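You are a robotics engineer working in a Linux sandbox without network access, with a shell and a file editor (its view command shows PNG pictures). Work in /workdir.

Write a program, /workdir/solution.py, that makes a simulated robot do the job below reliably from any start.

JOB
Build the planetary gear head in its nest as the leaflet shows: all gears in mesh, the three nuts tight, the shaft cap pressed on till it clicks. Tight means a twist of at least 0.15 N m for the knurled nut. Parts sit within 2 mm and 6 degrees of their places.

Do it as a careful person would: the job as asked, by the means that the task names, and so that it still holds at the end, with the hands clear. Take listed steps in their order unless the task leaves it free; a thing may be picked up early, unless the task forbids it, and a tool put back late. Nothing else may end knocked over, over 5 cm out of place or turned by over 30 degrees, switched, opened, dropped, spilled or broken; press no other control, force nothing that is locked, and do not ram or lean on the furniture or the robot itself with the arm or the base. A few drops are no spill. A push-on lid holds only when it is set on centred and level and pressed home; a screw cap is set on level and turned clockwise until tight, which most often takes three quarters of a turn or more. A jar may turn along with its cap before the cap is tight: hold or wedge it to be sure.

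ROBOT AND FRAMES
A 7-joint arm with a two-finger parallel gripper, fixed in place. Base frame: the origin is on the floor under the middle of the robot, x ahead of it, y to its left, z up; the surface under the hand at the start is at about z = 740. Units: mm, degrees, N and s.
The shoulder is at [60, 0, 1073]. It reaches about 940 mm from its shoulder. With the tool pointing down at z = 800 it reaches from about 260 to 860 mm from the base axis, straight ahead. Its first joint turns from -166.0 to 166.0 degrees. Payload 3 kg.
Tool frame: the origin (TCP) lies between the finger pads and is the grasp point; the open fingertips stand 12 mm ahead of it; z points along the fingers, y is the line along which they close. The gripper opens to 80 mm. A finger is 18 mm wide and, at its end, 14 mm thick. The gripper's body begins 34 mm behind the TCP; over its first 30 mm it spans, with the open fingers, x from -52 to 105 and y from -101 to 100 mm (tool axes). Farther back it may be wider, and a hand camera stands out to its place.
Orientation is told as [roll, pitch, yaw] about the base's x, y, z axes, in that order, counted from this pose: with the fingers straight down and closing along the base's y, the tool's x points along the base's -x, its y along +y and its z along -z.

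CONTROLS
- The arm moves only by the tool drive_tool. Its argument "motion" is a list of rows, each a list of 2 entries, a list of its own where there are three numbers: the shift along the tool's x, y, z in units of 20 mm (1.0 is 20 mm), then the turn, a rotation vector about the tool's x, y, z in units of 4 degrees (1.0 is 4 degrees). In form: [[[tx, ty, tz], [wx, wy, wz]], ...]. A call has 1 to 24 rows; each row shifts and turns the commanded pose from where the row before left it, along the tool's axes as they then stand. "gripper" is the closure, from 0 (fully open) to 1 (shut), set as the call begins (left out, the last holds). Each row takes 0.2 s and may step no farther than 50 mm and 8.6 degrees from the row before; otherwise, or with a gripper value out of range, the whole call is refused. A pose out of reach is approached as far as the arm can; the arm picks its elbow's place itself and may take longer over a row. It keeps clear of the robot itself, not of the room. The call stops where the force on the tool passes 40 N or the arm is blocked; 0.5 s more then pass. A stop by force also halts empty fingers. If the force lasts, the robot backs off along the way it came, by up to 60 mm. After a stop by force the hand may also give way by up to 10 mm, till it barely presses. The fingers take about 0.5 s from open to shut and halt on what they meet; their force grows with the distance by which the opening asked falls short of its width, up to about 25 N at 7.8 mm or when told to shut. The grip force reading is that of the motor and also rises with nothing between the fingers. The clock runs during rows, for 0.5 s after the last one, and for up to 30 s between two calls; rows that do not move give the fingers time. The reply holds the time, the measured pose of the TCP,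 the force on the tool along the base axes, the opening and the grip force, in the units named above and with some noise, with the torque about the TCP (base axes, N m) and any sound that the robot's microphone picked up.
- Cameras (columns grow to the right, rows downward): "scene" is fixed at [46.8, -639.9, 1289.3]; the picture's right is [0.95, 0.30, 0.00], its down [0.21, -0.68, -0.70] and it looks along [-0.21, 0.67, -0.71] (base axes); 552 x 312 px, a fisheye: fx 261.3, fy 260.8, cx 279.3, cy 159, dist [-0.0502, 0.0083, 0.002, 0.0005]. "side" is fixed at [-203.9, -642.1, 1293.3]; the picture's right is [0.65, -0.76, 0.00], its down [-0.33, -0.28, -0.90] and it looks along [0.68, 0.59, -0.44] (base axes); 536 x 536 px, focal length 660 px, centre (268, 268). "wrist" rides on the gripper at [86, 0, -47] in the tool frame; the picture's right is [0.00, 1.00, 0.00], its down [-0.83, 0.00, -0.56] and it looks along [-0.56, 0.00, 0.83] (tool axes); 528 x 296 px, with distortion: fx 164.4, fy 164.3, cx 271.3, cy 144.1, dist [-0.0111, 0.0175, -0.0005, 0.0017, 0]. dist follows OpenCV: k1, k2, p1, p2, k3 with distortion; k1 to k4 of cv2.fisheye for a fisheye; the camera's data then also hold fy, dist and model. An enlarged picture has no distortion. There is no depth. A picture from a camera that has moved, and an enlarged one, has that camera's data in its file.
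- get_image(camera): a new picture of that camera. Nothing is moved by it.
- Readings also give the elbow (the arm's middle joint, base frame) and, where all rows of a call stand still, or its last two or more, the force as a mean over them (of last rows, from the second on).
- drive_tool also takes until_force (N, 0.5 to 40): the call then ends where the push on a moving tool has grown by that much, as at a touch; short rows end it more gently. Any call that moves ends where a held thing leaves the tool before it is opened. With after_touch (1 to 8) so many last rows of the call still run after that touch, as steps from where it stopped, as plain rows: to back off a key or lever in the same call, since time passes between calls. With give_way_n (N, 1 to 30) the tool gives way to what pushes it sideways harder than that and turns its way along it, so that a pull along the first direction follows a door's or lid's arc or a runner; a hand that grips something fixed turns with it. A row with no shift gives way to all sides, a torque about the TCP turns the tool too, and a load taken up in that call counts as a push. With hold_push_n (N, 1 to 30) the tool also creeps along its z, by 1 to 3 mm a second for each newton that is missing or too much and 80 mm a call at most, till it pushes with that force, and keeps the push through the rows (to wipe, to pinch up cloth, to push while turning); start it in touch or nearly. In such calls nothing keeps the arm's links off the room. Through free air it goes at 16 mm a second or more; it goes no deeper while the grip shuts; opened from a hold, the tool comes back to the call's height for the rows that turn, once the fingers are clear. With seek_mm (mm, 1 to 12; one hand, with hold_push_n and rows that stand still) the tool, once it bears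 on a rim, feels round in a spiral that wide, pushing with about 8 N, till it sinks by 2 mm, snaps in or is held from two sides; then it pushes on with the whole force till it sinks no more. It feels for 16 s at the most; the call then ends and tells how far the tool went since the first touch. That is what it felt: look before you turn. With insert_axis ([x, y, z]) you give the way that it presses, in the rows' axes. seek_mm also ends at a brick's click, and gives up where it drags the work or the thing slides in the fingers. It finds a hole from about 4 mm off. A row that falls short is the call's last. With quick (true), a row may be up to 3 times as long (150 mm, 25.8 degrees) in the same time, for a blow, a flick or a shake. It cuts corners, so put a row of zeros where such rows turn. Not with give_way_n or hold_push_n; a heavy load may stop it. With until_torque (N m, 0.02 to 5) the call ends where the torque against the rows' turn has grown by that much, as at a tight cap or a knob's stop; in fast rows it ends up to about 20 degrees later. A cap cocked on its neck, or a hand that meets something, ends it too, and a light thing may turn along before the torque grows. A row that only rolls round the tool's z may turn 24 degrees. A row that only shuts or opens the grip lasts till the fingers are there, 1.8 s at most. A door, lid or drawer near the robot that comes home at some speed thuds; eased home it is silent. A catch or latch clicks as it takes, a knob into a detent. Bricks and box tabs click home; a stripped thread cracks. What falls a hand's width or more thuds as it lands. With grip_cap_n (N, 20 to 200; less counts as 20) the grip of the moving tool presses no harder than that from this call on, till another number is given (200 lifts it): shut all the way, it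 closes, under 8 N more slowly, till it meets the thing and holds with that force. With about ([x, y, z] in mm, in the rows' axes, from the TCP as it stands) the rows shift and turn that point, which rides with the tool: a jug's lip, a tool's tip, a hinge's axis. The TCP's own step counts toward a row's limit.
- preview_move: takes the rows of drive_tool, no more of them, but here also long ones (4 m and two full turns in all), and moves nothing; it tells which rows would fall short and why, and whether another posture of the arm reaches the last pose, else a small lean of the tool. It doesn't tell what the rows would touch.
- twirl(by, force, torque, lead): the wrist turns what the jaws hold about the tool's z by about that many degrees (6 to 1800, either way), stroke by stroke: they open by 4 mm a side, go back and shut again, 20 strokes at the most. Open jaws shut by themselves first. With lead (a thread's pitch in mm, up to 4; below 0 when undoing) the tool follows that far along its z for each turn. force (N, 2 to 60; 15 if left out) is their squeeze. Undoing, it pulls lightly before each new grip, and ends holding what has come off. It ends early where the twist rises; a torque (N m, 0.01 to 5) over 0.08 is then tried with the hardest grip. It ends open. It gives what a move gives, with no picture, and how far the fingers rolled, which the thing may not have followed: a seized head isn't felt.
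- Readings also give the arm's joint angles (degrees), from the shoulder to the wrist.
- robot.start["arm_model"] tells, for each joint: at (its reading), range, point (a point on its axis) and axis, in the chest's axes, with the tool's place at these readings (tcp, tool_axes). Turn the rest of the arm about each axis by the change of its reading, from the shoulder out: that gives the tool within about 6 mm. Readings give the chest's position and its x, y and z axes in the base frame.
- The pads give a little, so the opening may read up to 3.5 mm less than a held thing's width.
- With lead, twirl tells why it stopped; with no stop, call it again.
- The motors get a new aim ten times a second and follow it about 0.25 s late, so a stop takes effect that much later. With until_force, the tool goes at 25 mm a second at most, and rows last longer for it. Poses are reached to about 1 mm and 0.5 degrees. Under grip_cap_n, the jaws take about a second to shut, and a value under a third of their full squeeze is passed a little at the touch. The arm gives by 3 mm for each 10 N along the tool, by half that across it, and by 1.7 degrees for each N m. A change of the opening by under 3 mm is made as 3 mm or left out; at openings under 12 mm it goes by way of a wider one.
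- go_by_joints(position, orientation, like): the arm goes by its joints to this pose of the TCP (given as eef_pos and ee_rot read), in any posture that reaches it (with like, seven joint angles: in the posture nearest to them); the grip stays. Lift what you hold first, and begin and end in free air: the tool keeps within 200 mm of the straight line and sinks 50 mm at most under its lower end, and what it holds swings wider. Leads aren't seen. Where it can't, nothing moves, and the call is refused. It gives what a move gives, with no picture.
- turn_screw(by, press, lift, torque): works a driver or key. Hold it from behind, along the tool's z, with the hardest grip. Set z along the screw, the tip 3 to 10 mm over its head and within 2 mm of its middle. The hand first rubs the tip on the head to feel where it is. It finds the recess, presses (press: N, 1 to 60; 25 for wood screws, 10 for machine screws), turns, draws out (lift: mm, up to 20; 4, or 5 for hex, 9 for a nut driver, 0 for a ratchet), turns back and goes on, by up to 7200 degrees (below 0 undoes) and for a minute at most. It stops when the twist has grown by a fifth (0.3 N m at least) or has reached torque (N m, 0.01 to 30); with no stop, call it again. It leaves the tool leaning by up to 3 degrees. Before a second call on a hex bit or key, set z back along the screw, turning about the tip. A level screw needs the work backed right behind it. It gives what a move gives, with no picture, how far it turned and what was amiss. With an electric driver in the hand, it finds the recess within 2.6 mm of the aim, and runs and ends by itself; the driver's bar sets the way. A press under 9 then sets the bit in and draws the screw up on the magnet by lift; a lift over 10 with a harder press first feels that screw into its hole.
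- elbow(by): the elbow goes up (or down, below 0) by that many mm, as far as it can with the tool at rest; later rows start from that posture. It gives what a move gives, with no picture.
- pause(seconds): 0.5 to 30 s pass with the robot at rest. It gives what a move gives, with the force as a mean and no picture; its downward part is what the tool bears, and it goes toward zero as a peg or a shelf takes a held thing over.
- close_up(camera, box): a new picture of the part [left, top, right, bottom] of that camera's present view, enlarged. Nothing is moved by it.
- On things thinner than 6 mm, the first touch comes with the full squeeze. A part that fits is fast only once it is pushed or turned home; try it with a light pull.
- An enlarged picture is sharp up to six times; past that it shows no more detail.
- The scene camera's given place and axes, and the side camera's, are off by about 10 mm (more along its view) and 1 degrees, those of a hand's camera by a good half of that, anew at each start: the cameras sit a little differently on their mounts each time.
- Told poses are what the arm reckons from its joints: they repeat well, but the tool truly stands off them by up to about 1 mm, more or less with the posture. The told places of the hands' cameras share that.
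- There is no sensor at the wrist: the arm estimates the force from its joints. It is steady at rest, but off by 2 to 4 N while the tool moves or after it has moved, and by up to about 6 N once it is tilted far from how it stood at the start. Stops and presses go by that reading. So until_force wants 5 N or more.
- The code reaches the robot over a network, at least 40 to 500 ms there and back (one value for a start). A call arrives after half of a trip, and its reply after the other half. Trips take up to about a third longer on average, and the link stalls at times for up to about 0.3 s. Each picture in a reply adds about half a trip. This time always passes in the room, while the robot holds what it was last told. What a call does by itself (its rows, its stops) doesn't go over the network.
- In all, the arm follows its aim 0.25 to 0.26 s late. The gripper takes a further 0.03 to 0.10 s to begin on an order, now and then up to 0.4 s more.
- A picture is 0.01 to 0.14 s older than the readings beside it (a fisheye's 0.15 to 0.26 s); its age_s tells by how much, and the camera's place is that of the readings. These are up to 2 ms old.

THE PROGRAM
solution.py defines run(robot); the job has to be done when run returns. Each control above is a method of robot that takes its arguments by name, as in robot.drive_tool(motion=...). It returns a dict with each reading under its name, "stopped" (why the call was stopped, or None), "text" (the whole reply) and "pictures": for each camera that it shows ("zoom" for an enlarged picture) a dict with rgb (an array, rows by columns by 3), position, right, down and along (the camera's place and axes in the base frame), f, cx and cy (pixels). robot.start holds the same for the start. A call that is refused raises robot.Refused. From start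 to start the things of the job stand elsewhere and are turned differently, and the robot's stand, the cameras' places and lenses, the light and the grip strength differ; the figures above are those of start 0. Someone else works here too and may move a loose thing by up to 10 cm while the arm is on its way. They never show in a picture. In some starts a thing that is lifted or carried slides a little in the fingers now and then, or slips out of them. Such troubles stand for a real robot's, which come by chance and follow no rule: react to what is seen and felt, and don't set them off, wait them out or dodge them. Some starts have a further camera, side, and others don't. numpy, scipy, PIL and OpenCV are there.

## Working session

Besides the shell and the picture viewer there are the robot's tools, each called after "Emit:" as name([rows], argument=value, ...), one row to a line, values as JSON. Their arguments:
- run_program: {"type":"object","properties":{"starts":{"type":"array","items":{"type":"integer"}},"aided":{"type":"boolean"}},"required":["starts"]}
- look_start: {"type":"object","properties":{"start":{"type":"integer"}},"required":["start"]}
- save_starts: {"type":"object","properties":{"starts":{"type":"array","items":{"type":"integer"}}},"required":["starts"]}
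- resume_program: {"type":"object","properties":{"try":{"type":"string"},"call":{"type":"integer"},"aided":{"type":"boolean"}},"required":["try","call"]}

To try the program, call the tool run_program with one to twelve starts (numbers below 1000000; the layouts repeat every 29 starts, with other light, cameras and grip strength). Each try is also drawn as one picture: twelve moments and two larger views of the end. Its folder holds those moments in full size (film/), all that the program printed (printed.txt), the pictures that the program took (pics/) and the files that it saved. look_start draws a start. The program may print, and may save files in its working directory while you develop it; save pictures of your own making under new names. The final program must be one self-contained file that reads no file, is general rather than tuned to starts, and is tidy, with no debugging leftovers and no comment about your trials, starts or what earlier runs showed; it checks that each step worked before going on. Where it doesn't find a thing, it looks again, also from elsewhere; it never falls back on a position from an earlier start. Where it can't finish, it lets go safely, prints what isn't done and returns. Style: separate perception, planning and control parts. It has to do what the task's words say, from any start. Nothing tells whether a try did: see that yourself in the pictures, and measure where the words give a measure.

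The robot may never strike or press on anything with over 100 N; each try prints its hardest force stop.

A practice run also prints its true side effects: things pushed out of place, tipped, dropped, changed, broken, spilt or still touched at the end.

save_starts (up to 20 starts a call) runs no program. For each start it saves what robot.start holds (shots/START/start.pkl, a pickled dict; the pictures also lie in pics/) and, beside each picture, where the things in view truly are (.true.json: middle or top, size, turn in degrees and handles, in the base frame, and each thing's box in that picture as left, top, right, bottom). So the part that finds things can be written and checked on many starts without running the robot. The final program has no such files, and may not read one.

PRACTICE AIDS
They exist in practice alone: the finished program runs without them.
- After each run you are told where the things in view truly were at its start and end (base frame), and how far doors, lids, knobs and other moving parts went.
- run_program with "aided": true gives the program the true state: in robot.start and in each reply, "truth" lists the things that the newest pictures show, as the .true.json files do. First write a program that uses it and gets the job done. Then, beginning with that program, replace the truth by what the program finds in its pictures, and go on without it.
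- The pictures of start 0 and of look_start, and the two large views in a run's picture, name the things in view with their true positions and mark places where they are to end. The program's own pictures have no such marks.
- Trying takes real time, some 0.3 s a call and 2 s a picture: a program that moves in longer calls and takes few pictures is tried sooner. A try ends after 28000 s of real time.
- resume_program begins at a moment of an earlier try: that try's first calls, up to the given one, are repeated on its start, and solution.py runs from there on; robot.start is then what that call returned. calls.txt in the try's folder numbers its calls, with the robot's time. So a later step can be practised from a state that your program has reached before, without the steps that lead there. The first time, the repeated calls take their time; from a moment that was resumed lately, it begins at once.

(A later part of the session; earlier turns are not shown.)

```bash
cd /workdir; sed -n 1,370p src/60_job.py
```

```text
# ======================================================================================
# The job: looking round
# ======================================================================================

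class Scout:
    """Moves the camera about and keeps the record of the bench up to date."""
    SURVEY_HEIGHTS = (320.0, 230.0, 380.0)
    NEST_VIEWS = ((-90, 35, 0, 100), (0, 110, 60, 150), (0, 0, -70, 130), (0, 35, 0, 100),
                  (90, 35, 0, 100), (170, 35, 0, 100))   # heading; the TCP ahead, aside and above

    def __init__(self, arm, camera, bench):
        self.arm, self.camera, self.bench = arm, camera, bench
        self.mat = None
        self.nest_views = []
        self.doubts = []

    def place_nest(self, nest):
        self.bench.nest, self.bench.table = nest, nest[2, 3]
        self.bench.fixed = [Thing(NEST, nest)] + self.bench.fixed[1:]

    def find_nest(self):
        """Looks for the nest from one place after another, until close views bear out what is seen."""
        self.arm.unfold()
        for radius, azimuth in product((400.0, 500.0), (azimuth_of(self.arm.tool[:3, 3]), 0, 50, -50, 100, -100)):
            with suppress(Trouble):
                self.glimpse_nest(overview(azimuth, self.bench, radius))
                self.calibrate()
                return
        raise Lost("the nest is nowhere to be seen")

    def glimpse_nest(self, tool):
        self.arm.travel(tool)
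        self.camera.mount = np.zeros(6)
        view = self.camera.whole()
        spot = spot_nest(view, self.bench.table)
        nest = None if spot is None else fit_nest(self.camera.framing(Thing(NEST, upright(spot)).hull(15)), spot)
        if nest is None:
            raise Trouble("the nest is not in view")
        self.place_nest(nest)
        self.bench.blocks = [wall_block(nest)]
        self.mat = mat_colour(view, nest)

    def find_leaflet(self):
        """Finds the leaflet's stand, which the hand has to keep clear of. Gives the view that shows it."""
        for ahead, aside, lean in ((130, 0, -10), (60, 0, 0), (100, 120, -10), (100, -120, -10)):
            tool = tool_pose(transform(self.bench.nest, [ahead, aside, 360]), yaw_of(self.bench.nest), lean)
            self.arm.travel(leaned_into_reach(tool))
            view = self.camera.whole()
            if self.place_leaflet(view):
                return view
        raise Trouble("the leaflet is nowhere to be seen")

    def place_leaflet(self, view):
        found = find_leaflet(view, self.mat, self.bench.nest)
        if found:
            self.bench.blocks = [wall_block(self.bench.nest), leaflet_block(*found)]
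        return bool(found)

    def calibrate(self):
        """Learns the camera's true mount and the nest's exact place."""
        bench = self.bench
        leaflet_view = self.find_leaflet()
        self.nest_views = [self.camera.framing(bench.fixed[0].hull())]
        for turn, ahead, aside, above in self.NEST_VIEWS:
            heading = azimuth_of(bench.nest[:3, 3]) + turn
            tool = upright(bench.base[:3, 3], heading) @ tool_pose([ahead, aside, above], 0)
            if reachable(tool) and in_free_air(tool, bench, bench.obstacles()):
                self.arm.travel(tool)
                self.nest_views.append(self.camera.framing(bench.fixed[0].hull()))
        self.camera.mount, nest = calibrate(self.nest_views, bench.nest, self.camera.mount)
        if agreement(NEST, nest, self.nest_views) < 0.5:
            raise Trouble("the nest does not look as it should")
        self.place_nest(nest)
        leaflet_view.set_mount(self.camera.mount)
        self.place_leaflet(leaflet_view)

    def touch_nest(self):
        """Feels the height of the nest, and ties the camera's measures to it."""
        arm, bench = self.arm, self.bench
        tool = plan_press(bench.base[:3, 3], 0, heading_of(arm.tool), bench.obstacles())
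        arm.open_to(0)
        arm.travel(raised(tool, 20))
        if not arm.feel(35, step=1.0):
            raise Trouble("the nest cannot be felt where it was seen")
        error = arm.tool[2, 3] - tool[2, 3]
        arm.rise(20)
        self.camera.mount, nest = calibrate(self.nest_views, raised(bench.nest, error), self.camera.mount)
        self.place_nest(nest)
        for thing in bench.loose + bench.fixed[1:]:
            thing.frame = raised(thing.frame, error)

    def note(self, thing):
        """Puts a thing on the record, in the place of any that was thought to be right there."""
        bench, shape = self.bench, thing.shape
        if shape is HOLDER:
            bench.fixed = [other for other in bench.fixed if other.shape is not HOLDER] + [thing]

        def distance(other):
            return level_distance(other.middle, thing.middle)

        bench.loose = [other for other in bench.loose if distance(other) > 0.6 * (other.shape.radius + shape.radius)]
        alike = [other for other in bench.loose if other.shape is shape]
        if alike and len(alike) >= bench.wanted.count(shape) and min(map(distance, alike)) < 50 + shape.radius:
            bench.loose.remove(min(alike, key=distance))
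        if shape is not HOLDER:
            bench.loose.append(thing)

    def scan(self):
        """Takes stock of what the camera sees from where it is."""
        bench, view = self.bench, self.camera.whole()
        gone = vanished(view, self.mat, bench)
        bench.loose = [thing for thing in bench.loose if thing not in gone]
        for patch in new_patches(view, self.mat, bench, 46):
            middle = patch.mean(0)
            zoom, found = None, True
            for _ in range(3):
                known = silhouette(view, bench.loose + bench.fixed[1:], 3.0)
                rest = patch[view.sample(known.astype(np.float32), view.project(patch)[None])[0] < 0.5]
                if not found or len(rest) < 0.15 * len(patch):
                    break
                zoom = zoom or self.camera.framing(middle + (patch - middle) * 1.15 + unit(patch - middle) * 14)
                found = identify(zoom, self.mat, bench, rest)
                if found:
                    self.note(found)
                elif len(rest) > 25:
                    self.doubts.append(rest.mean(0))

    def surplus(self, shape):
        """How many more of that shape are on the record than there must be."""
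        known = [thing.shape for thing in self.bench.loose + self.bench.fixed]
        return known.count(shape) - ([step.shape for step in STEPS] + [HOLDER]).count(shape)

    def missing(self):
        return {shape for shape in self.bench.wanted + [HOLDER] if self.surplus(shape) < 0}

    def survey(self, found, near=None, heights=SURVEY_HEIGHTS):
        """Looks all over the table, beginning near that point, until `found` says yes."""
        arm, bench = self.arm, self.bench
        arm.open_to(FULL_OPENING)
        for height in heights:
            cells = bench_cells(bench)
            while not found() and (tool := next_look(cells, near, height, arm.goal, bench)) is not None:
                cells = cells[~covered(cells, tool, bench)]
                arm.travel(tool)
                self.scan()
            self.check_doubts(found)

    def check_doubts(self, found):
        """Takes a closer look at patches that could not be made out."""
        doubts, self.doubts, seen = self.doubts, [], []
        for point in doubts:
            others = seen + [thing.middle for thing in self.bench.loose + self.bench.fixed]
            if not found() and all(level_distance(point, other) > 35 for other in others):
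                seen.append(point)
                with suppress(Trouble):
                    ring = point + 45 * direction(np.arange(0, 360, 45))
                    self.arm.travel(look_pose(ring, azimuth_of(point), 190, self.bench))
                    self.scan()
        self.doubts = []

    def review(self, things, found):
        """Takes a closer look at things on the record, as the one that is sought may have been taken for another."""
        for thing in things:
            if not found() and thing in self.bench.loose:
                with suppress(Trouble):
                    self.look_closely(thing, azimuth_of(thing.middle))

    def find(self, shape):
        """The handiest loose thing of that shape."""
        def candidates():
            return [thing for thing in self.bench.loose if thing.shape is shape]

        if not candidates():
            self.review([thing for thing in self.bench.loose if self.surplus(thing.shape) > 0], candidates)
            self.survey(candidates)
            self.review(list(self.bench.loose), candidates)
        if not candidates():
            raise Lost(f"no {shape.name} is to be seen")
        return min(candidates(), key=lambda thing: (tilt_of(thing.frame) > 10,
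                                                    level_distance(thing.middle, self.bench.nest[:3, 3])))

    def look_closely(self, thing, heading):
        """Makes the thing out anew from near by. Gives it and the view; or None, if it is no longer there."""
        bench = self.bench
        self.arm.travel(look_pose(thing.hull(), heading, max(150, thing.top - bench.table + 120), bench))
        view = self.camera.framing(thing.hull(14))
        bench.loose.remove(thing)
        seen = identify(view, self.mat, bench, view.ground(view.project(thing.hull()), bench.table), thing)
        if seen:
            self.note(seen)
        if not seen or seen.shape is not thing.shape:
            self.survey(lambda: thing.shape not in self.missing(), thing.middle, self.SURVEY_HEIGHTS[:1])
            return None
        if seen.shape.period and not seen.shape.keyed and not lies_tilted(seen.frame):
            seen.frame = seen.frame @ upright([0, 0, 0], tooth_phase(view, seen.frame))
        return seen, view

    def find_stray(self, shape, place):
        """Looks from several sides for a part that is caught on something about that place.
        Gives it and a view of it; or None."""
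        bench, views = self.bench, []
        point = np.array([*place[:2], bench.table])
        near = [thing for thing in bench.fixed + bench.loose
                if level_distance(thing.middle, point) < STRAY_REACH + shape.radius + thing.shape.radius]
        top = max([thing.top - bench.table for thing in near], default=0.0) + 20
        room = point + (STRAY_REACH + shape.radius / 2) * direction(np.arange(0, 360, 30)) + top / 2 * UP
        self.arm.open_to(FULL_OPENING)
        for turn, height, stand_off in ((0, 380, 0), (-70, top + 140, 90), (70, top + 140, 90), (180, top + 140, 90)):
            with suppress(Trouble):
                self.arm.travel(look_pose(room, azimuth_of(point) + turn, height, bench, stand_off))
                views.append(self.camera.framing(room))
        thing = len(views) > 1 and find_askew(shape, views, point, top, near)
        return thing and (thing, views[-1])


# ======================================================================================
# The job: taking parts up and setting them down
# ======================================================================================

class Handler:
    """Gets a part into the hand so that it can be built in."""

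    def __init__(self, scout):
        self.scout, self.arm, self.camera, self.bench = scout, scout.arm, scout.camera, scout.bench

    def plan_grip(self, thing, seats):
        """A grip for the thing, or None; and whether it can be built in with that grip or has to be moved first."""
        grip = seats and not overhangs_nest(thing, self.bench) and plan_straight_grip(thing, seats, self.bench)
        if grip:
            return grip, True
        ways = [thing, thing.reversed()] if thing.shape.reversible and lies_tilted(thing.frame) else [thing]
        options = [(*plan, way.frame) for way in ways if (plan := plan_moving_grip(way, self.bench))]
        _, grip, thing.frame = min(options, key=lambda option: option[0], default=(0, None, thing.frame))
        return grip, False

    def take(self, thing, seats):
        """Takes the thing up if it suits the seats, and tells so; else gets it to a better place."""
        grip, _ = self.plan_grip(thing, seats)
        if grip:
            self.arm.open_to(hold_of(thing).width + grip.gap)
        looked = self.scout.look_closely(thing, heading_of(grip.tool_for(thing)) if grip else azimuth_of(thing.middle))
        if not looked:
            return False
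        thing, view = looked
        for _ in range(2):
            grip, ready = self.plan_grip(thing, seats)
            if not grip:
                self.work_free(thing)
                return False
            if self.hover(thing, view, grip):
                self.pick(thing, grip)
                if not ready:
                    self.set_down()
                return ready
            self.arm.rise_clear()
        raise Trouble(f"it cannot be told which way up the {thing.shape.name} is")

    def take_off(self, thing, view):
        """Takes up a part that is stuck on the gear head or caught on something else."""
        bench = self.bench
        bench.loose.append(thing)
        try:
            grip, _ = self.plan_grip(thing, [])
            rough = lies_tilted(thing.frame) and plan_rough_grip(thing, range(0, 360, 15), bench)
            if rough and (bench.mishaps or not grip):
                self.pinch(thing, *rough)
            elif grip and self.hover(thing, view, grip):
                self.pick(thing, grip)
            else:
                raise Trouble(f"the hand cannot get at the {thing.shape.name}")
        finally:
            bench.loose = [other for other in bench.loose if other is not thing]

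    def fetch(self, shape, seats):
        for _ in range(9):
            if self.take(self.scout.find(shape), seats):
                return
        raise Trouble(f"the {shape.name} does not come to stand where it can be taken")

    def hover(self, thing, first_view, grip):
        """Goes over the thing and measures it once more. Tells whether it is the way up that it was taken to be."""
        arm, hold, before = self.arm, hold_of(thing), tilt_of(thing.frame)
        arm.open_to(hold.width + grip.gap)
        arm.travel(raised(grip.tool_for(thing), grip.depth(thing) + 2))
        views = [first_view, self.camera.framing(thing.hull(5))]
        frame, score = measure_either_way_up(thing, views, self.bench.neighbours(thing))
        if score < LEAST_AGREEMENT:
            raise Trouble(f"the {thing.shape.name} is not where it was just now")
        thing.frame = frame
        return abs(tilt_of(frame) - before) < 90

    def pick(self, thing, grip):
        """Sinks onto the thing from just above it, grips it and lifts it."""
        arm, shape, hold = self.arm, thing.shape, hold_of(thing)
        tool, depth = grip.tool_for(thing), grip.depth(thing)
        arm.settle(raised(tool, depth), tolerance=min(0.9, grip.gap / 10))
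        if arm.feel(depth, 8.0, 4.0) and arm.tool[2, 3] > tool[2, 3] + 2:
            raise Trouble(f"the fingers met something on their way to the {shape.name}")
        arm.shut()
        if not arm.grips(hold):
            arm.open_to(hold.width + grip.gap)
            raise Trouble(f"the fingers did not get hold of the {shape.name}")
        self.bench.loose.remove(thing)
        frame = fit_gripped(thing, hold.pinch, self.camera.framing(thing.hull(3)), self.bench.neighbours(thing))
        arm.load = load_of(Thing(shape, frame), arm.tool)
        arm.rise(14, 3.5)

    def pinch(self, thing, opening, tool):
        """Takes the thing up by its top, however it may hang then."""
        arm = self.arm
        arm.open_to(opening)
        arm.travel(raised(tool, 18))
        if arm.feel(18, 8.0, 3.0) and arm.tool[2, 3] > tool[2, 3] + 4:
            raise Trouble(f"the fingers met something on their way to the {thing.shape.name}")
        arm.shut()
        if arm.opening < LEAST_OPENING:
            raise Trouble(f"the fingers did not get hold of the {thing.shape.name}")
        self.bench.loose.remove(thing)
        arm.load = replace(load_of(thing, arm.tool), askew=True)
        arm.rise(14, 3.5)

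    def work_free(self, thing):
        """Gets a thing away from a place where it cannot be taken in its usual way."""
        lengthwise = lies_tilted(thing.frame) and plan_rough_grip(thing, (90, 270), self.bench)
        if lengthwise:
            self.pinch(thing, *lengthwise)
            self.set_down()
        else:
            self.drag(thing)

    def free_stray(self, shape, place):
        """Looks for a part that has fallen on the gear head, or on something about that place, and sets it down."""
        found = self.scout.find_stray(shape, self.bench.nest[:3, 3]) or self.scout.find_stray(shape, place)
        if found:
            self.take_off(*found)
            self.set_down()

    def drag(self, thing):
        """Draws the thing to a better place with a fingertip."""
        arm, drag = self.arm, plan_drag(thing, self.bench)
        arm.open_to(drag.opening)
        arm.travel(raised(drag.tool, 12))
        start = raised(arm.goal, -1.2) if arm.feel(12 + drag.depth, step=1.0) else arm.goal
        arm.drive([start] * 2 + line(start, shifted(start, drag.shift), 3.0))
        thing.frame = shifted(thing.frame, drag.shift)
        arm.rise_clear()

    def look_at_load(self):
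        """Measures how the part sits in the hand now."""
        load = self.arm.load
        held = load.at(self.arm.tool)
        view = self.camera.framing(np.concatenate([held.hull(3), held.hull(3) - 6 * UP]))
        frame, score = fit_held(load.shape, held.frame, view)
        if score > LEAST_AGREEMENT:
            load.grasp = inverse(self.arm.tool) @ frame

    def set_down(self):
        """Stands the load on a free place of the mat."""
        arm, load = self.arm, self.arm.load
        release = (not load.askew and best_release(load)) or Release()
        tool = plan_set_down(load, release, arm.tool, self.bench)
        stand = load.at(tool)
        arm.travel(raised(tool, 28 if load.askew else 18))
        if not load.askew:
            self.look_at_load()
            arm.follow(line(arm.goal, raised(load.tool_for(stand.frame), 8), 4.0))
        arm.feel(36 if load.askew else 8 if release.height else 14)
        stand = load.at(arm.tool)
```

```bash
cd /workdir; sed -n 370,700p src/60_job.py; cat src/28_stray.py
```

```text
        stand = load.at(arm.tool)
        arm.open_to(max(load.hold.width * (not load.askew), arm.opening) + load.hold.gap)
        if release.back_off:
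            arm.drive(line(arm.goal, shifted(arm.goal, -release.back_off * arm.goal[:3, 2]), 5.0))
        rest = load.shape.falls_to(tilt_of(stand.frame))
        yaw = bearing_of(stand.frame[:3, 2]) if 0 < rest < 180 else yaw_of(stand.frame)
        frame = resting_pose(load.shape, rest, yaw, np.array([*stand.middle[:2], self.bench.table]))
        self.bench.loose.append(Thing(load.shape, frame))
        arm.rise_clear()

    def clear_nest(self):
        """Moves away whatever reaches into the room of the gear head."""
        for _ in range(6):
            in_the_way = [thing for thing in self.bench.loose if overhangs_nest(thing, self.bench)]
            if not in_the_way:
                return
            self.take(in_the_way[0], [])
        raise Trouble(f"the {in_the_way[0].shape.name} is still in the way")


# ======================================================================================
# The job: screwing a nut on
# ======================================================================================

class NutRunner:
    """Turns a nut down its stud in long strokes. The fingertips stay above the hub, which is in their way."""
    WRIST_BACK, STROKE = -190.0, 290.0
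    TIPS_TIGHTENING, TIPS_TURNING, TIPS_RETURNING = UPPER_HUB_TOP + np.array([1.8, 2.8, 5.0])
    LAST_BIT, TIGHT = 0.8, 0.15

    def __init__(self, arm, camera, bench, seat):
        self.arm, self.camera, self.bench, self.seat = arm, camera, bench, seat

    def over_stud(self, tips):
        height = self.bench.base[2, 3] + tips + FINGERTIP
        return tool_pose([*self.seat[:2, 3], height], heading_of(self.arm.goal))

    def gap(self):
        """How far the nut is above its seat, as seen between the open fingers."""
        self.arm.open_to(HOLDS[NUT].width + HOLDS[NUT].slack)
        view = self.camera.framing(Thing(NUT, raised(self.seat, 3)).hull(8))
        frame, score = fit_seated(NUT, self.seat, view, 9, [])
        if score < LEAST_AGREEMENT:
            raise Trouble("the nut is not seen on its stud")
        return frame[2, 3] - self.seat[2, 3]

    def stroke(self, angle, sink):
        arm = self.arm
        sag = np.clip(arm.goal[2, 3] - arm.tool[2, 3], -0.7, 0.7)
        arm.roll(raised(arm.goal, sag - sink), angle, shut=True)
        if not arm.grips(HOLDS[NUT]):
            raise Trouble("the nut is not between the fingers")

    def find_thread(self):
        """Turns the nut backwards on the stud's tip, and then forwards under a light push."""
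        self.stroke(self.WRIST_BACK - self.arm.joints[6], 0.5)
        self.stroke(self.STROKE, 1.2)

    def wind_back(self, tips):
        """Turns the open hand back for the next stroke, and sinks till the fingertips are at that height."""
        arm = self.arm
        arm.roll(self.over_stud(self.TIPS_RETURNING), self.WRIST_BACK - arm.joints[6], self.TIPS_RETURNING - tips)

    def run_down(self):
        """Turns the nut until there is only a last bit to go."""
        before = np.inf
        for _ in range(14):
            gap = self.gap()
            if gap < self.LAST_BIT + 0.35:
                return
            if gap > max(4.5, before - 0.3):
                self.find_thread()
                before = np.inf
            else:
                self.wind_back(self.TIPS_TURNING + max(0.0, gap - 4.3))
                self.stroke(min(self.STROKE, 360 * (gap - self.LAST_BIT) / STUD_PITCH), 0.8)
                before = gap
        raise Trouble("the nut does not run down its stud")

    def tighten(self):
        """Turns the nut home until the twist rises, and then on with the hardest grip until the fingers slip."""
        self.wind_back(self.TIPS_TIGHTENING)
        twist = self.arm.tighten()
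        self.wind_back(self.TIPS_TIGHTENING)
        self.stroke(self.STROKE, 0.0)
        if self.gap() > 1.2:
            raise Trouble("the nut has stopped short of its seat")
        print(f"A nut is tight at {twist:.2f} N m." if twist >= self.TIGHT else
              "A nut is as tight as the fingers can turn it; its twist could not be read.")

    def screw_on(self):
        """Begins with the nut in the fingers on its stud's tip, or with it on the stud and the hand above it."""
        if self.arm.load:
            self.find_thread()
        else:
            self.arm.travel(self.over_stud(STUD_TOP + NUT.height + 6))
            self.arm.open_to(HOLDS[NUT].width + HOLDS[NUT].slack)
            self.arm.settle(self.over_stud(self.TIPS_RETURNING), tolerance=0.6)
        self.run_down()
        self.tighten()


# ======================================================================================
# The job: building the gear head
# ======================================================================================

class Builder:
    """Carries out the steps of the leaflet and checks each of them."""
    ATTEMPTS = 8
    SEEN_WITHIN, FELT_WITHIN = 2.6, 1.4
    LIGHT_PUSH, FIRM_PUSH = 13, 28

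    def __init__(self, handler):
        self.handler, self.scout = handler, handler.scout
        self.arm, self.camera, self.bench = handler.arm, handler.camera, handler.bench
        self.pins = None
        self.stage = []    # the top carrier and the planet gears on it
        self.seat = None   # the seat that the present part has been brought to

    def install(self, step):
        """Builds the step's part in. After a trouble it goes on from wherever the part is then."""
        self.seat, self.bench.mishaps, trouble = None, [], None
        for _ in range(self.ATTEMPTS):
            try:
                if trouble:
                    self.recover(step, trouble)
                if self.seat is None:
                    self.bring(step)
                self.finish(step)
                return
            except Lost:
                raise
            except Trouble as new_trouble:
                trouble = new_trouble
                if not isinstance(trouble, Dropped):
                    self.bench.mishaps.append(self.arm.target)
                print(f"Trying again, as {trouble}.")
        raise Trouble(f"the {step.shape.name} did not go in")

    def recover(self, step, trouble):
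        """Gets the hand free and finds the part again: on its seat, on the table or caught on something."""
        arm, bench, place = self.arm, self.bench, self.arm.tool[:3, 3]
        if arm.load:
            self.handler.set_down()
            self.seat = None
            return
        if self.seat is not None:
            least = PLAIN_AGREEMENT if isinstance(trouble, Dropped) else LEAST_AGREEMENT
            if level_distance(place, self.seat[:3, 3]) < 110 and self.locate(step)[1] > least:
                return
        arm.rise_clear()
        if self.seat is not None or isinstance(trouble, Dropped):
            self.seat = None
            self.scout.survey(lambda: step.shape not in self.scout.missing(), place, Scout.SURVEY_HEIGHTS[:1])
        if len(bench.mishaps) > 2:
            bench.loose = [thing for thing in bench.loose
                           if thing.shape is not step.shape or level_distance(thing.middle, place) > STRAY_REACH]
        if step.shape in self.scout.missing():
            self.handler.free_stray(step.shape, place)

    def seats(self, step):
        return seats_of(step, self.bench.base, self.pins)

    def bring(self, step):
        self.handler.clear_nest()
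        self.handler.fetch(step.shape, self.seats(step))
        self.insert(step)

    def insert(self, step):
        """Lowers the load into its seat, as far as it can go while it is held."""
        arm, load, hold = self.arm, self.arm.load, HOLDS[step.shape]
        choice = best_seat(load, self.seats(step), self.bench.obstacles())
        if choice is None:
            raise Trouble(f"the {step.shape.name} is not held so that it can be built in")
        self.seat = seat = choice[1]

        def height():
            return load.at(arm.tool).position[2] - seat[2, 3]

        for _ in range(2):
            arm.travel(raised(load.tool_for(seat), step.entry + 10))
            self.handler.look_at_load()
            target = load.tool_for(seat)
            lowest = max(step.rest, release_height(target, hold.width + hold.slack, self.bench.obstacles()))
            arm.settle(raised(target, step.entry + 2.5), load.grasp[:3, 3])
            for radius in (0.8, 1.5, 2.3, None):
                arm.feel(height() - lowest + 2, 7.0)
                if height() > lowest + 1.2 and radius:
                    arm.work_in(load.at(arm.goal).position, radius, step.wiggle, 8, height() - lowest)
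                if height() <= lowest + 1.2:
                    return
            arm.rise(step.entry + 4 - height(), 3.0)
        raise Trouble(f"the {step.shape.name} does not slide into its place")

    def finish(self, step):
        """Gets the part that is on its seat all the way home, lets it go and makes sure that it sits well."""
        if step.shape is NUT:
            NutRunner(self.arm, self.camera, self.bench, self.seat).screw_on()
        if step.nudge and self.arm.load:
            self.arm.clicked = False
            self.arm.bear_down(self.LIGHT_PUSH, 8)
        if self.arm.load or step.shape is NUT:
            self.release(step.shape)
        if step.push_fit and not self.press_home(step, self.FIRM_PUSH):
            raise Trouble(f"the {step.shape.name} is not pressed home")
        frame, score, view = self.locate(step)
        if not self.sits_well(frame, score) and step.shape is not NUT:
            self.press_home(step, self.LIGHT_PUSH)
            frame, score, view = self.locate(step)
        if self.sits_well(frame, score):
            self.record(step, upright(self.seat[:3, 3], yaw_of(frame)), view)
            return
        if score > LEAST_AGREEMENT and step.shape is not NUT:
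            self.handler.take_off(Thing(step.shape, frame), view)
        raise Trouble(f"the {step.shape.name} is not seen in its seat")

    def release(self, shape):
        self.arm.open_to(HOLDS[shape].width + HOLDS[shape].slack)
        self.arm.rise(max(shape.height, 20), 4.0)

    def press_home(self, step, force):
        """Presses on the part with the fingertips, in wider and wider circles. Tells whether it goes home."""
        arm, hold = self.arm, HOLDS[step.shape]
        top = transform(self.seat, (hold.top or step.shape.height) * UP)
        obstacles = Obstacles(self.bench.fixed + [Thing(step.shape, self.seat)], self.bench.blocks)
        tool = plan_press(top, hold.spread, heading_of(arm.tool), obstacles)
        above = step.entry + 5
        arm.travel(raised(tool, max(above, self.bench.base[2, 3] + STUD_TOP + 5 - top[2])))
        arm.open_to(hold.spread)
        arm.settle(raised(tool, above), tolerance=0.6)
        arm.feel(above + 3)
        arm.bear_down(force, 22)
        for radius in (1.2, 2.0, 2.6, None):
            home = arm.tool[2, 3] - tool[2, 3] < self.FELT_WITHIN and (arm.clicked or step.shape is not CAP)
            if home or not radius:
                break
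            arm.work_in(top, radius, step.wiggle, force)
        arm.bear_down(3, 5)
        arm.rise(25, 4.0)
        return home

    def sits_well(self, frame, score):
        error = inverse(self.seat) @ frame
        return score > LEAST_AGREEMENT and abs(error[2, 3]) < self.SEEN_WITHIN and tilt_of(error) < 3

    def locate(self, step):
        """Looks for the part on its seat, from other sides too unless it plainly sits well.
        Gives its pose, how well that agrees with the picture, and the picture."""
        bench, looks = self.bench, []
        part = Thing(step.shape, raised(self.seat, max(0, step.entry - 14)))
        top = max(thing.top for thing in bench.fixed + [part])
        middle = self.seat[:3, 3] if step.shape is NUT else bench.base[:3, 3]
        for heading in heading_of(self.arm.tool) + np.array([0, 120, -120]):
            tool = tool_pose([*(middle + 25 * direction(heading))[:2], top + 34], heading)
            if reachable(tool) or not looks:
                self.arm.travel(tool)
                looks.append(self.look_at_seat(step))
                if looks[-1][1] > PLAIN_AGREEMENT and self.sits_well(*looks[-1][:2]):
                    break
        return max(looks, key=lambda look: look[1] + 0.15 * self.sits_well(*look[:2]))

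    def look_at_seat(self, step):
        self.arm.open_to(FULL_OPENING)
        if step.shape in (STEEL_PLANET, NYLON_PLANET):
            view = self.camera.framing(Thing(PINS, self.pins).hull(14))
            self.seat = self.follow_pins(view, step.place) @ self.seat
        else:
            view = self.camera.framing(Thing(step.shape, self.seat).hull(8))
        blockers = [thing for thing in self.bench.fixed if thing.shape not in (NEST, HOLDER)]
        return *fit_seated(step.shape, self.seat, view, step.entry + 3, blockers), view

    def follow_pins(self, view, planets):
        """Measures how the top carrier stands now, and turns it so on the record. Gives the motion."""
        blockers = [thing for thing in self.bench.fixed[1:] if thing not in self.stage]
        pins = fit_pins(self.pins, planets, view, blockers)
        turn, self.pins = pins @ inverse(self.pins), pins
        for thing in self.stage:
            thing.frame = turn @ thing.frame
        return turn

    def record(self, step, frame, view):
        bench, thing = self.bench, Thing(step.shape, frame)
        if step.shape in (OUTPUT_CARRIER, STAGE_CARRIER):
            yaw = yaw_of(bench.base) + wrap(yaw_of(inverse(bench.base) @ frame), 120)
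            self.stage, self.pins = [], upright(transform(frame, HOLDS[step.shape].top * UP), yaw)
            self.follow_pins(view, 0)
        if step.shape in (OUTPUT_CARRIER, STAGE_CARRIER, STEEL_PLANET, NYLON_PLANET):
            self.stage.append(thing)
        bench.fixed.append(thing)
        bench.wanted.remove(step.shape)


def withdraw(handler):
    """Puts down what the hand still holds, and takes it clear of everything."""
    arm, bench = handler.arm, handler.bench
    for _ in range(4):
        try:
            if arm.load:
                handler.set_down()
            arm.travel(overview(azimuth_of(arm.tool[:3, 3]), bench))
            return
        except Trouble:
            bench.mishaps.append(arm.target)


def run(robot):
    bench = Bench(wanted=[step.shape for step in STEPS])
    arm = Arm(robot, bench)
    scout = Scout(arm, Camera(robot, arm), bench)
    handler = Handler(scout)
    try:
        scout.find_nest()
        scout.survey(lambda: not scout.missing(), bench.nest[:3, 3], Scout.SURVEY_HEIGHTS[:2])
        scout.touch_nest()
        builder = Builder(handler)
        for step in STEPS:
            builder.install(step)
        print("The gear head is built.")
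    except (Trouble, robot.Refused) as trouble:
        print(f"Stopped: {trouble}. Not built in: {', '.join(shape.name for shape in bench.wanted)}.")
    withdraw(handler)


# ======================================================================================
# Perception: a fallen part that has not come to rest on the table
# ======================================================================================

STRAY_REACH = 66.0
NO_SHIFT = np.zeros((1, 3))


def leaning_axes(shape):
    """Axes for all the ways in which the shape may lean, some degrees apart."""
    step = 10 if shape.radius + shape.height > 45 else 18
    return [rotation([0, 0, yaw]) @ rotation([0, tilt, 0]) for tilt in range(0, 91 if shape.reversible else 181, step)
            for yaw in np.arange(0, 360, step / max(np.sin(np.radians(tilt)), 0.01))]


def forget_edges(view, things):
    """Takes the edges of these things out of the view's slopes, so that no search is drawn to them."""
    for thing in things:
        points, tangents = outline(thing.shape, thing.frame, view, [other for other in things if other is not thing])
        pixels, normals = edge_normals(view, thing.frame, points, tangents)
        known, width = np.zeros_like(view.slopes), round(1.3 * view.scale_at(thing.middle))
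        for pixel, run in zip(pixels, edge_runs(normals)):
            cv2.circle(known, np.round(pixel).astype(int).tolist(), width, run.tolist(), -1)
        view.slopes[(view.slopes * known).sum(2) > 0.7 * np.linalg.norm(view.slopes, axis=2)] = 0


def fit_askew(shape, guess, views, blockers):
    """Carries a pose that fits the first view along its line of sight to where it fits the others too.
    Gives how well it lies on the edges of all views then, and the pose."""
    ray = np.arange(-32, 32, 0.7)[:, None] * unit(views[0].eye - Thing(shape, guess).middle)
    fits = []
    for _, frame in [found for view in views[1:] for found in search(shape.core, [guess], view, ray, 0.9)]:
        frame = refine(shape.core, frame, views, [3, 3, 3, 8, 8, 0], frame[:3, :3], blockers, (3, 2, 1.5, 1, 0.7))
        for _, frame in search(shape, spins_of(shape, frame), views[0], NO_SHIFT, 0.6, blockers)[:1]:
            frame = refine(shape, frame, views, [2, 2, 2, 4, 4, 4 * shape.keyed], frame[:3, :3], blockers)
            scores = [score for view in views for score, _ in search(shape, [frame], view, NO_SHIFT, 0.2, blockers)]
            fits.append((sum(scores) / len(views), frame))
    return max(fits, key=lambda fit: fit[0], default=(0.0, guess))


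def find_askew(shape, views, point, top, others):
    """A part of that shape that is caught in any pose on the other things, up to `top` above a point of the table;
    or None. The first view is from far above, so that the part's height matters little in it."""
    for view in views:
        forget_edges(view, others)
    heights = np.arange(12, top + 10, 22 if shape.radius > 20 else 40)
    guesses = [pose(point + height * UP - shape.height / 2 * axes[:, 2], axes)
               for axes, height in product(leaning_axes(shape), heights)]
    found = search(shape.core, guesses, views[0], shift_grid(STRAY_REACH, 1 + shape.radius / 50), 0.9)
    score, frame = max((fit_askew(shape, guess, views, others) for _, guess in found[:30]),
                       key=lambda fit: fit[0], default=(0.0, None))
    return Thing(shape, frame) if score > LEAST_AGREEMENT else None
```

```bash
cd /workdir; cat src/45_grasp.py
```

```text
# ======================================================================================
# Planning: grasps, seats and places to set a part down
# ======================================================================================

@dataclass(eq=False)
class Hold:
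    """How the fingers take a shape. Heights count from its foot."""
    width: float
    tips: float           # the height of the fingertips
    pinch: float          # the height of the middle of the band that they pinch
    places: list          # the hand's heading, and its offset from the shape's axis along that heading
    gap: float = 10.0     # the fingers open by so much more to take it
    slack: float = 8.0    # and by so much more to let it go
    floor: float = 0.0    # the fingers must stay above this
    aside: float = 0.0    # how far from its axis they pinch it
    along: tuple = (0,)   # when it lies, they may pinch it so much farther along its axis
    spread: float = 0.0   # their opening when they press on it
    top: float = None     # where they press on it, if not on its highest point


def every(step, first=0, offsets=(0.0,)):
    return list(product(range(first, 360, step), offsets))


PLANET_HOLD = Hold(24, 5, 8.5, every(12, first=6), slack=3)
HOLDS = {
    OUTPUT_FLANGE: Hold(6, 50, 58, every(120, 0, [STUD_CIRCLE]) + every(120, 60, [-STUD_CIRCLE]),
                        gap=18, slack=14, aside=STUD_CIRCLE, spread=24, top=17.6),
    INPUT_FLANGE: Hold(40, 9.5, 13, every(15), floor=8, spread=24),
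    TALL_RING: Hold(76, 20, 25, every(60), gap=4, slack=4, spread=62),
    SHORT_RING: Hold(76, 6, 12, every(60), gap=4, slack=4, spread=62),
    OUTPUT_CARRIER: Hold(55, 41, 49.8, every(12, offsets=(-2, 2)), top=52.3),
    STAGE_CARRIER: Hold(55, 8, 15, every(12), top=17.6),
    STEEL_PLANET: PLANET_HOLD,
    NYLON_PLANET: PLANET_HOLD,
    BEARING: Hold(32, 4, 7, every(15, offsets=(-2, 2)), spread=15),
    PINION: Hold(11.6, 23, 28, every(15), gap=12, along=(0, 11)),
    NUT: Hold(20, 8, 11.5, every(15)),
    CAP: Hold(17, 3, 7.5, every(15)),
}
FALLEN_HOLDS = {**HOLDS, INPUT_FLANGE: Hold(76, -4, 4, every(60), gap=4, slack=4)}
LEANS = (0, 8, 14, 18, 22, 26, 30, 38, -10, -18, -26, -34, -42, -47, -52, -57, -62)
BODY_CLEARANCE, NARROW_GAP = 6.0, 4.0
MISHAP_COST = 10.0
DRAG_LENGTH, HOOK_DEPTH = 45.0, 7.0
BACK_OFF = 60.0


def hold_of(thing):
    return (HOLDS if tilt_of(thing.frame) < 10 else FALLEN_HOLDS)[thing.shape]


def slides_well(thing):
    """Whether it follows a fingertip that presses on it, and neither topples nor rolls."""
    return not lies_tilted(thing.frame) and thing.shape.height < 1.5 * thing.shape.radius


@dataclass(eq=False)
class Grip:
    """A way to take a thing: `place` as in its hold, the lean of the fingers, how much wider they open,
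    and how much higher than usual they pinch it."""
    place: tuple
    lean: float
    gap: float
    lift: float = 0.0

    def tool_for(self, thing):
        hold, (heading, offset), frame = hold_of(thing), self.place, thing.frame
        if lies_tilted(frame):
            heading += bearing_of(frame[:3, 2])
            roll = wrap(bearing_of(frame[2, :2]), 120) if thing.shape.radius > STUD_CIRCLE else 0.0
            aside = hold.aside * direction(bearing_of(frame[2, :2]) - roll)
            pinch = transform(frame, aside + (hold.pinch + offset) * UP)
            tool = pose(pinch, rotation(-roll * frame[:3, 2]) @ tool_pose(pinch, heading, self.lean)[:3, :3])
        else:
            heading += yaw_of(frame)
            tool = tool_pose(transform(frame, hold.pinch * UP) + offset * direction(heading), heading, self.lean)
        tool = shifted(tool, (hold.pinch - hold.tips - FINGERTIP) * tool[:3, 2] + self.lift * UP)
        floor = thing.floor + 1.5 + hold.floor * (tilt_of(frame) < 10)
        lacking = max(0.0, floor - transform(tool, finger_points(hold.width))[:, 2].min())
        return shifted(tool, lacking * UP + min(lacking, 4.0) * tool[:3, 2] * [1, 1, 0])

    def depth(self, thing):
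        """How far the hand sinks to take the thing, from where its fingers are just above it."""
        return thing.top + 5 - transform(self.tool_for(thing), finger_points(hold_of(thing).width))[:, 2].min()


@dataclass(eq=False)
class Load:
    """A part in the hand; `grasp` is its pose in the tool frame."""
    shape: Shape
    hold: Hold
    grasp: np.ndarray
    askew: bool = False   # it is not held in its usual way, and `grasp` is only roughly right

    def at(self, tool):
        return Thing(self.shape, tool @ self.grasp)

    def tool_for(self, frame):
        return frame @ inverse(self.grasp)


def load_of(thing, tool):
    return Load(thing.shape, hold_of(thing), inverse(tool) @ thing.frame)


def body_height(tool):
    return transform(tool, BODY_POINTS)[:, 2].min()


def posture_cost(tool, bench, obstacles, opening):
    """How awkward a pose is for the arm and how near it brings the hand to things; None if it will not do."""
    if not reachable(tool) or body_height(tool) < bench.table + BODY_CLEARANCE:
        return None
    gap = obstacles.gap(swept_points(tool, hand_points(opening)))
    if gap < 2.5:
        return None
    return (max(0.0, 10 - gap) + wrist_turn(tool) / 45 + max(0.0, stretch_of(tool) - WRIST_EASY) / 2
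            + MISHAP_COST * bench.mishaps_at(tool) ** 2)


def rank_grips(thing, leans, bench, cramped=False):
    """The grips with these leans that the hand can get to, as (cost, grip), cheapest first.
    In a cramped place more headings are tried, and the hand pinches higher and keeps less room."""
    hold, obstacles = hold_of(thing), bench.obstacles(thing, cramped)
    itself, ranked, lift = Obstacles([thing]), [], 5.0 * cramped
    places = every(2) if cramped and not thing.shape.period else hold.places
    for place, lean in product(every(180, offsets=hold.along) if lies_tilted(thing.frame) else places, leans):
        tool = Grip(place, lean, hold.gap, lift).tool_for(thing)
        if not reachable(tool) or itself.gap(transform(tool, BODY_POINTS)) < 4:
            continue
        for gap in (hold.gap, NARROW_GAP):
            cost = posture_cost(tool, bench, obstacles, hold.width + gap)
            if cost is not None:
                sight = np.linspace(thing.middle, transform(raised(tool, 15), CAMERA_ON_TOOL), 16)[3:]
                cost += abs(lean) / 6 + (hold.gap - gap) + np.clip(8 - obstacles.gap(sight), 0, 8)
                ranked.append((cost, Grip(place, lean, gap, lift)))
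                break
    return sorted(ranked, key=lambda option: option[0])


def release_height(tool, opening, obstacles, margin=1.2):
    """How far above that pose the hand has to stop so as not to touch anything."""
    return max(0.0, -obstacles.headroom(swept_points(tool, hand_points(opening)), margin))


def best_seat(load, seats, obstacles):
    """Of the poses in which the part may sit, the one that the hand gets to best, as (cost, pose); or None."""
    hold, options = load.hold, []
    for seat in seats:
        tool = load.tool_for(seat)
        if reachable(tool) and wrist_turn(tool) < ROLL_SPAN - 20:
            heights = [release_height(tool, hold.width + hold.slack, obstacles, margin) for margin in (1.2, 3.0)]
            options.append((heights[0] + 0.3 * heights[1] + wrist_turn(tool) / 60, seat))
    return min(options, key=lambda option: option[0], default=None)


def plan_straight_grip(thing, seats, bench):
    """The grip from straight above that suits both the thing's place and its seat; or None."""
    if tilt_of(thing.frame) > 10:
        return None
    obstacles, options, known = bench.obstacles(without=thing), [], {}
    for cost, grip in rank_grips(thing, [0], bench)[:30]:
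        kind = grip.place if thing.shape.period else grip.place[1]
        if kind not in known:
            known[kind] = best_seat(load_of(thing, grip.tool_for(thing)), seats, obstacles)
        if known[kind]:
            options.append((cost + known[kind][0], grip))
    return min(options, key=lambda option: option[0], default=(0, None))[1]


def set_down_pose(load, tilt, heading, spot):
    """The tool pose at that heading that stands the load on the spot, tilted along the heading.
    A load that is held askew is put down as it hangs."""
    tool = tool_pose(spot, heading)
    if not load.askew:
        axis = TOOL_DOWN @ load.grasp[:3, 2]
        turned = np.degrees(np.arctan2(axis[0], axis[2]))
        tool = tool_pose(spot, heading, turned - np.copysign(tilt, turned))
        wanted = rotation(np.copysign(tilt, turned) * direction(heading + 90)) @ UP
        tool = pose(spot, rotation(np.degrees(np.cross(load.at(tool).frame[:3, 2], wanted))) @ tool[:3, :3])
    thing = load.at(tool)
    return shifted(tool, spot - [*thing.middle[:2], thing.floor])


@dataclass
class Release:
    """How a load is let go on a table: at which tilt and how high above it, and the rest that it then falls to."""
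    tilt: float = 0.0
    height: float = 0.0
    rest: float = 0.0
    cost: float = 0.0

    @property
    def back_off(self):
        """How far the hand draws back along its fingers, to be out of the way of a part that topples."""
        return BACK_OFF * (self.tilt - self.rest > 30)


def best_release(load):
    """The release by which the load comes to lie as nearly upright as can be; or None."""
    shape, options = load.shape, []
    for tilt, height in product(range(0, 130, 4), (0, 10, 20)):
        rest, *others = {shape.falls_to(tilt + error) for error in (-6, 6)}
        tool = set_down_pose(load, tilt, 0.0, height * UP)
        fingers = transform(tool, finger_points(load.hold.width))
        if not others and body_height(tool) > BODY_CLEARANCE and fingers[:, 2].min() > -3:
            options.append(Release(tilt, height, rest, rest + abs(tilt - rest) / 2 + lean_of(tool) / 12 + 2 * height))
    return min(options, key=lambda option: option.cost, default=None)


def plan_moving_grip(thing, bench):
    """A grip with which the thing can be set down elsewhere, more upright if it lies. Gives (cost, grip), or None."""
    options, releases, tilt = [], {}, tilt_of(thing.frame)
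    grips = rank_grips(thing, LEANS, bench)
    if not grips and not slides_well(thing):
        grips = rank_grips(thing, range(-64, 40), bench, cramped=True)
    for cost, grip in grips:
        kind = (grip.place if lies_tilted(thing.frame) else None, grip.lean)
        if kind not in releases:
            releases[kind] = best_release(load_of(thing, grip.tool_for(thing)))
        if releases[kind]:
            no_better = releases[kind].rest > max(1, tilt - 15)
            options.append((cost + releases[kind].cost + 100 * no_better, grip))
    return min(options, key=lambda option: option[0], default=None)


def free_spots(shape, near, bench):
    """Places on the mat, in easy reach and with room round them, the best first."""
    spots = plan_grid(bench.nest, np.arange(-150, 200, 20.0), np.arange(-500, 501, 20.0)).reshape(-1, 3)
    spots = spots[np.abs(np.linalg.norm((spots - SHOULDER)[:, :2], axis=1) - EASY_RADIUS) < 130]
    rooms = [np.linalg.norm((spots - thing.middle)[:, :2], axis=1) - thing.shape.radius - thing.shape.height / 3
             for thing in bench.fixed + bench.loose]
    rooms += [[block.gap(spot[None]) - 50 for spot in spots] for block in bench.blocks]
    room = np.min(rooms, axis=0) - shape.radius
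    order = np.argsort(np.linalg.norm(spots - near, axis=1) / 20 - np.minimum(room, 60))
    return spots[order[room[order] > 5]]


def plan_set_down(load, release, start, bench):
    """The tool pose that has the load ready for that release, on a free place of the mat."""
    opening, obstacles, options = load.hold.width + load.hold.gap, bench.obstacles(), []
    for spot in free_spots(load.shape, start[:3, 3], bench)[::3]:
        for heading in azimuth_of(spot) + np.arange(-105, 196, 15):
            tool = set_down_pose(load, release.tilt, heading, spot + release.height * UP)
            costs = [posture_cost(shifted(tool, -back * tool[:3, 2]), bench, obstacles, opening)
                     for back in {0, release.back_off}]
            if None not in costs:
                options.append((max(costs) + abs(split_pose(tool)[0] - split_pose(start)[0]) / 90, tool))
        if any(cost < 4 for cost, _ in options):
            break
    if not options:
        raise Trouble("there is no free place to set the part down")
    return min(options, key=lambda option: option[0])[1]


def plan_rough_grip(thing, turns, bench):
    """For a thing that cannot be taken in its usual way: the opening and the pose that pinch its top, with the
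    hand turned from its axis by one of these angles. Or None."""
    points, obstacles, options = thing.skin(), bench.obstacles(without=thing), []
    for turn, depth in product(turns, (12, 8)):
        tips, heading = max(thing.top - depth, thing.floor + 1.5), bearing_of(thing.frame[:3, 2]) + turn
        level = upright(points[points[:, 2] > tips].mean(0), heading)
        band = transform(inverse(level), points[points[:, 2] > tips - 6])
        ends = band[np.abs(band[:, 0]) < 13, 1]
        tool = tool_pose([*transform(level, [0, (ends.min() + ends.max()) / 2, 0])[:2], tips + FINGERTIP], heading)
        opening = round(np.ptp(ends)) + 9
        if opening <= FULL_OPENING and (cost := posture_cost(tool, bench, obstacles, opening)) is not None:
            options.append((cost + opening / 2 - 2 * depth, (opening, tool)))
    return min(options, key=lambda option: option[0], default=(0, None))[1]


def drag_ways(thing, bench):
    """The shifts by which a thing can slide over the table, as (cost, shift), the one to the best place first."""
    obstacles, points, ways = bench.obstacles(without=thing), thing.points() + 2 * UP, []
    least = min(obstacles.gap(points), 1.0) - 0.5
    for shift in DRAG_LENGTH * direction(np.arange(0, 360, 20)):
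        gaps = [obstacles.gap(points + share * shift) for share in (0.1, 0.3, 0.65, 1.0)]
        if min(gaps) > least and bench.spans(thing.middle + 2 * shift):
            ways.append((abs(level_distance(thing.middle + shift, SHOULDER) - EASY_RADIUS) / 4 - gaps[-1], shift))
    return sorted(ways, key=lambda way: way[0])


def fingertip_pose(point, axes, side):
    """The pose with these axes that has a fingertip's lowest part on the point: that of the left or right
    finger of the open hand, or with `side` 0 that of the shut fingers."""
    half_tip = np.array([8.0, 6.0 if side else 13.0])
    tip = [0, side * (FULL_OPENING / 2 + 7)] - half_tip * np.clip(axes[2, :2] / 0.15, -1, 1)
    return pose(point - axes @ [*tip, FINGERTIP], axes)


@dataclass
class Drag:
    """How a thing is drawn over the table: from that pose the fingertip sinks by `depth` at the most, and shifts."""
    opening: float
    tool: np.ndarray
    depth: float
    shift: np.ndarray


def catch_points(thing, shift, hooked):
    """Where a fingertip may start from to draw the thing by that shift: low behind its top, or just above it."""
    hold, stands = HOLDS[thing.shape], tilt_of(thing.frame) < 10
    top = thing.floor + hold.top if stands and hold.top else thing.top
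    points = thing.points()
    middle = np.array([*points[points[:, 2] > top - HOOK_DEPTH, :2].mean(0), top])
    if hooked:
        lowered = middle - min(HOOK_DEPTH, top - thing.floor - 7) * UP
        return lowered - np.arange(0, thing.shape.radius + 24, 2)[:, None] * unit(shift)
    return np.array([middle + unit(shift) * (hold.spread / 2 + 7 if stands and hold.spread else 3) + 2 * UP])


def drag_starts(points, lean, itself, table):
    """The openings and poses with that lean in which a fingertip is at the first of the points that has room."""
    for heading, side in product(azimuth_of(points[0]) + np.arange(0, 360, 15), (0, -1, 1)):
        tool = fingertip_pose(points[0], lean @ tool_pose(UP, heading)[:3, :3], side)
        opening = FULL_OPENING * abs(side)
        hand = transform(tool, hand_points(opening))
        if hand[:, 2].min() > table + 5 and reachable(tool):
            step = next((step for step in points - points[0] if itself.gap(hand + step + UP) > 0.5), None)
            if step is not None:
                yield opening, shifted(tool, step)


def plan_drag(thing, bench):
    """The way to draw a thing that the fingers cannot get round to a better place."""
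    obstacles, itself, azimuth = bench.obstacles(without=thing), Obstacles([thing]), azimuth_of(thing.middle)
    leans = sorted(product(range(-20, 57, 4), range(-40, 41, 8)), key=lambda lean: np.hypot(*lean))
    hooks = (False, True) if slides_well(thing) else (True, False)
    for hooked, (outward, aside), (_, shift) in product(hooks, leans, drag_ways(thing, bench)[:3]):
        lean, options = rotation(aside * direction(azimuth) - outward * direction(azimuth + 90)), []
        for opening, tool in drag_starts(catch_points(thing, shift, hooked), lean, itself, bench.table):
            costs = [posture_cost(shifted(tool, share * shift - 2 * UP), bench, obstacles, opening) for share in (0, 1)]
            if None not in costs:
                options.append((sum(costs) + opening / FULL_OPENING, Drag(opening, tool, 2 if hooked else 8, shift)))
        if options:
            return min(options, key=lambda option: option[0])[1]
    raise Trouble(f"the hand cannot get at the {thing.shape.name}")


def plan_press(point, opening, heading, obstacles):
    """The pose in which the fingertips lie on that point with the hand clear of all else."""
    options = []
    for turn, offset in product(range(0, 360, 10), (0.0, -2.0, 2.0)):
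        tool = tool_pose(point + FINGERTIP * UP + offset * direction(heading + turn), heading + turn)
        if reachable(tool) and wrist_turn(tool) < ROLL_SPAN - 20:
            heights = [release_height(raised(tool, 1.5), opening, obstacles, margin) for margin in (1.2, 3.0)]
            options.append((3 * heights[0] + 0.3 * heights[1] + abs(wrap(turn)) / 120 + abs(offset) / 4, tool))
    return min(options, key=lambda option: option[0])[1]


def overhangs_nest(thing, bench):
    """Whether a loose thing reaches into the room that the gear head needs."""
    points = thing.points() - bench.base[:3, 3]
    return bool(np.any((np.hypot(points[:, 0], points[:, 1]) < NEST_RADIUS + 6) & (points[:, 2] > -1)))


# ======================================================================================
# Planning: the steps of the leaflet
# ======================================================================================

@dataclass(eq=False)
class Step:
    """One part to build in. Heights count from the foot of the output flange, or from the part's seat."""
    shape: Shape
    height: float        # of its seat
    entry: float         # it first meets the gear head so far above its seat
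    rest: float = 0.0    # it stops so far above its seat until it is pressed or turned home
    wiggle: float = 3.0  # it may be turned by so much either way to find its way in
    place: int = 0       # which of three pins or studs it goes on
    push_fit: bool = False
    nudge: bool = False  # it is started with a light push before it is let go


STEPS = [
    Step(OUTPUT_FLANGE, 0.0, 6.0, wiggle=1.5),
    Step(BEARING, 11.0, 7.0, rest=5.5, wiggle=0, push_fit=True),
    Step(OUTPUT_CARRIER, -25.0, 46.0, wiggle=0),
    Step(TALL_RING, 8.0, 64.5, wiggle=1.5),
    *(Step(STEEL_PLANET, 27.3, 11.7, wiggle=8, place=pin) for pin in range(3)),
    Step(STAGE_CARRIER, 27.3, 12.0, wiggle=14),
    Step(SHORT_RING, 39.0, 33.5, wiggle=1.5),
    *(Step(NYLON_PLANET, 44.9, 13.1, wiggle=8, place=pin) for pin in range(3)),
    Step(PINION, 44.8, 12.1, wiggle=16),
    Step(INPUT_FLANGE, 58.0, 34.0, wiggle=1.5),
    *(Step(NUT, 66.0, 6.5, rest=6.0, wiggle=0, place=stud) for stud in range(3)),
    Step(BEARING, 69.0, 23.0, rest=19.7, wiggle=0, push_fit=True, nudge=True),
    Step(CAP, 80.9, 11.4, rest=10.0, wiggle=0, push_fit=True, nudge=True),
]


def seats_of(step, base, pins):
    """All poses in which the step's part is rightly seated; `pins` is the pose of the top carrier's pins."""
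    shape, place = step.shape, np.zeros(3)
    if shape in (STEEL_PLANET, NYLON_PLANET):
        pins = inverse(base) @ pins
        angle = wrap(yaw_of(pins), 120) + 120 * step.place
        place = (pins[:3, 3] + PIN_CIRCLE * direction(angle)) * [1, 1, 0]
        yaws = angle * (1 - RING_TEETH / PLANET_TEETH) + np.arange(0, 360, shape.period)
    elif shape in (OUTPUT_CARRIER, STAGE_CARRIER):
        yaws = [stud + turn for stud in (0, 120, 240) for turn in (0, -4, 4, -8, 8)]
    else:
        place = STUD_CIRCLE * direction(120 * step.place) if shape is NUT else place
        yaws = range(0, 360, shape.period or 5)
    return [base @ upright(place + step.height * UP, yaw) for yaw in yaws]
```

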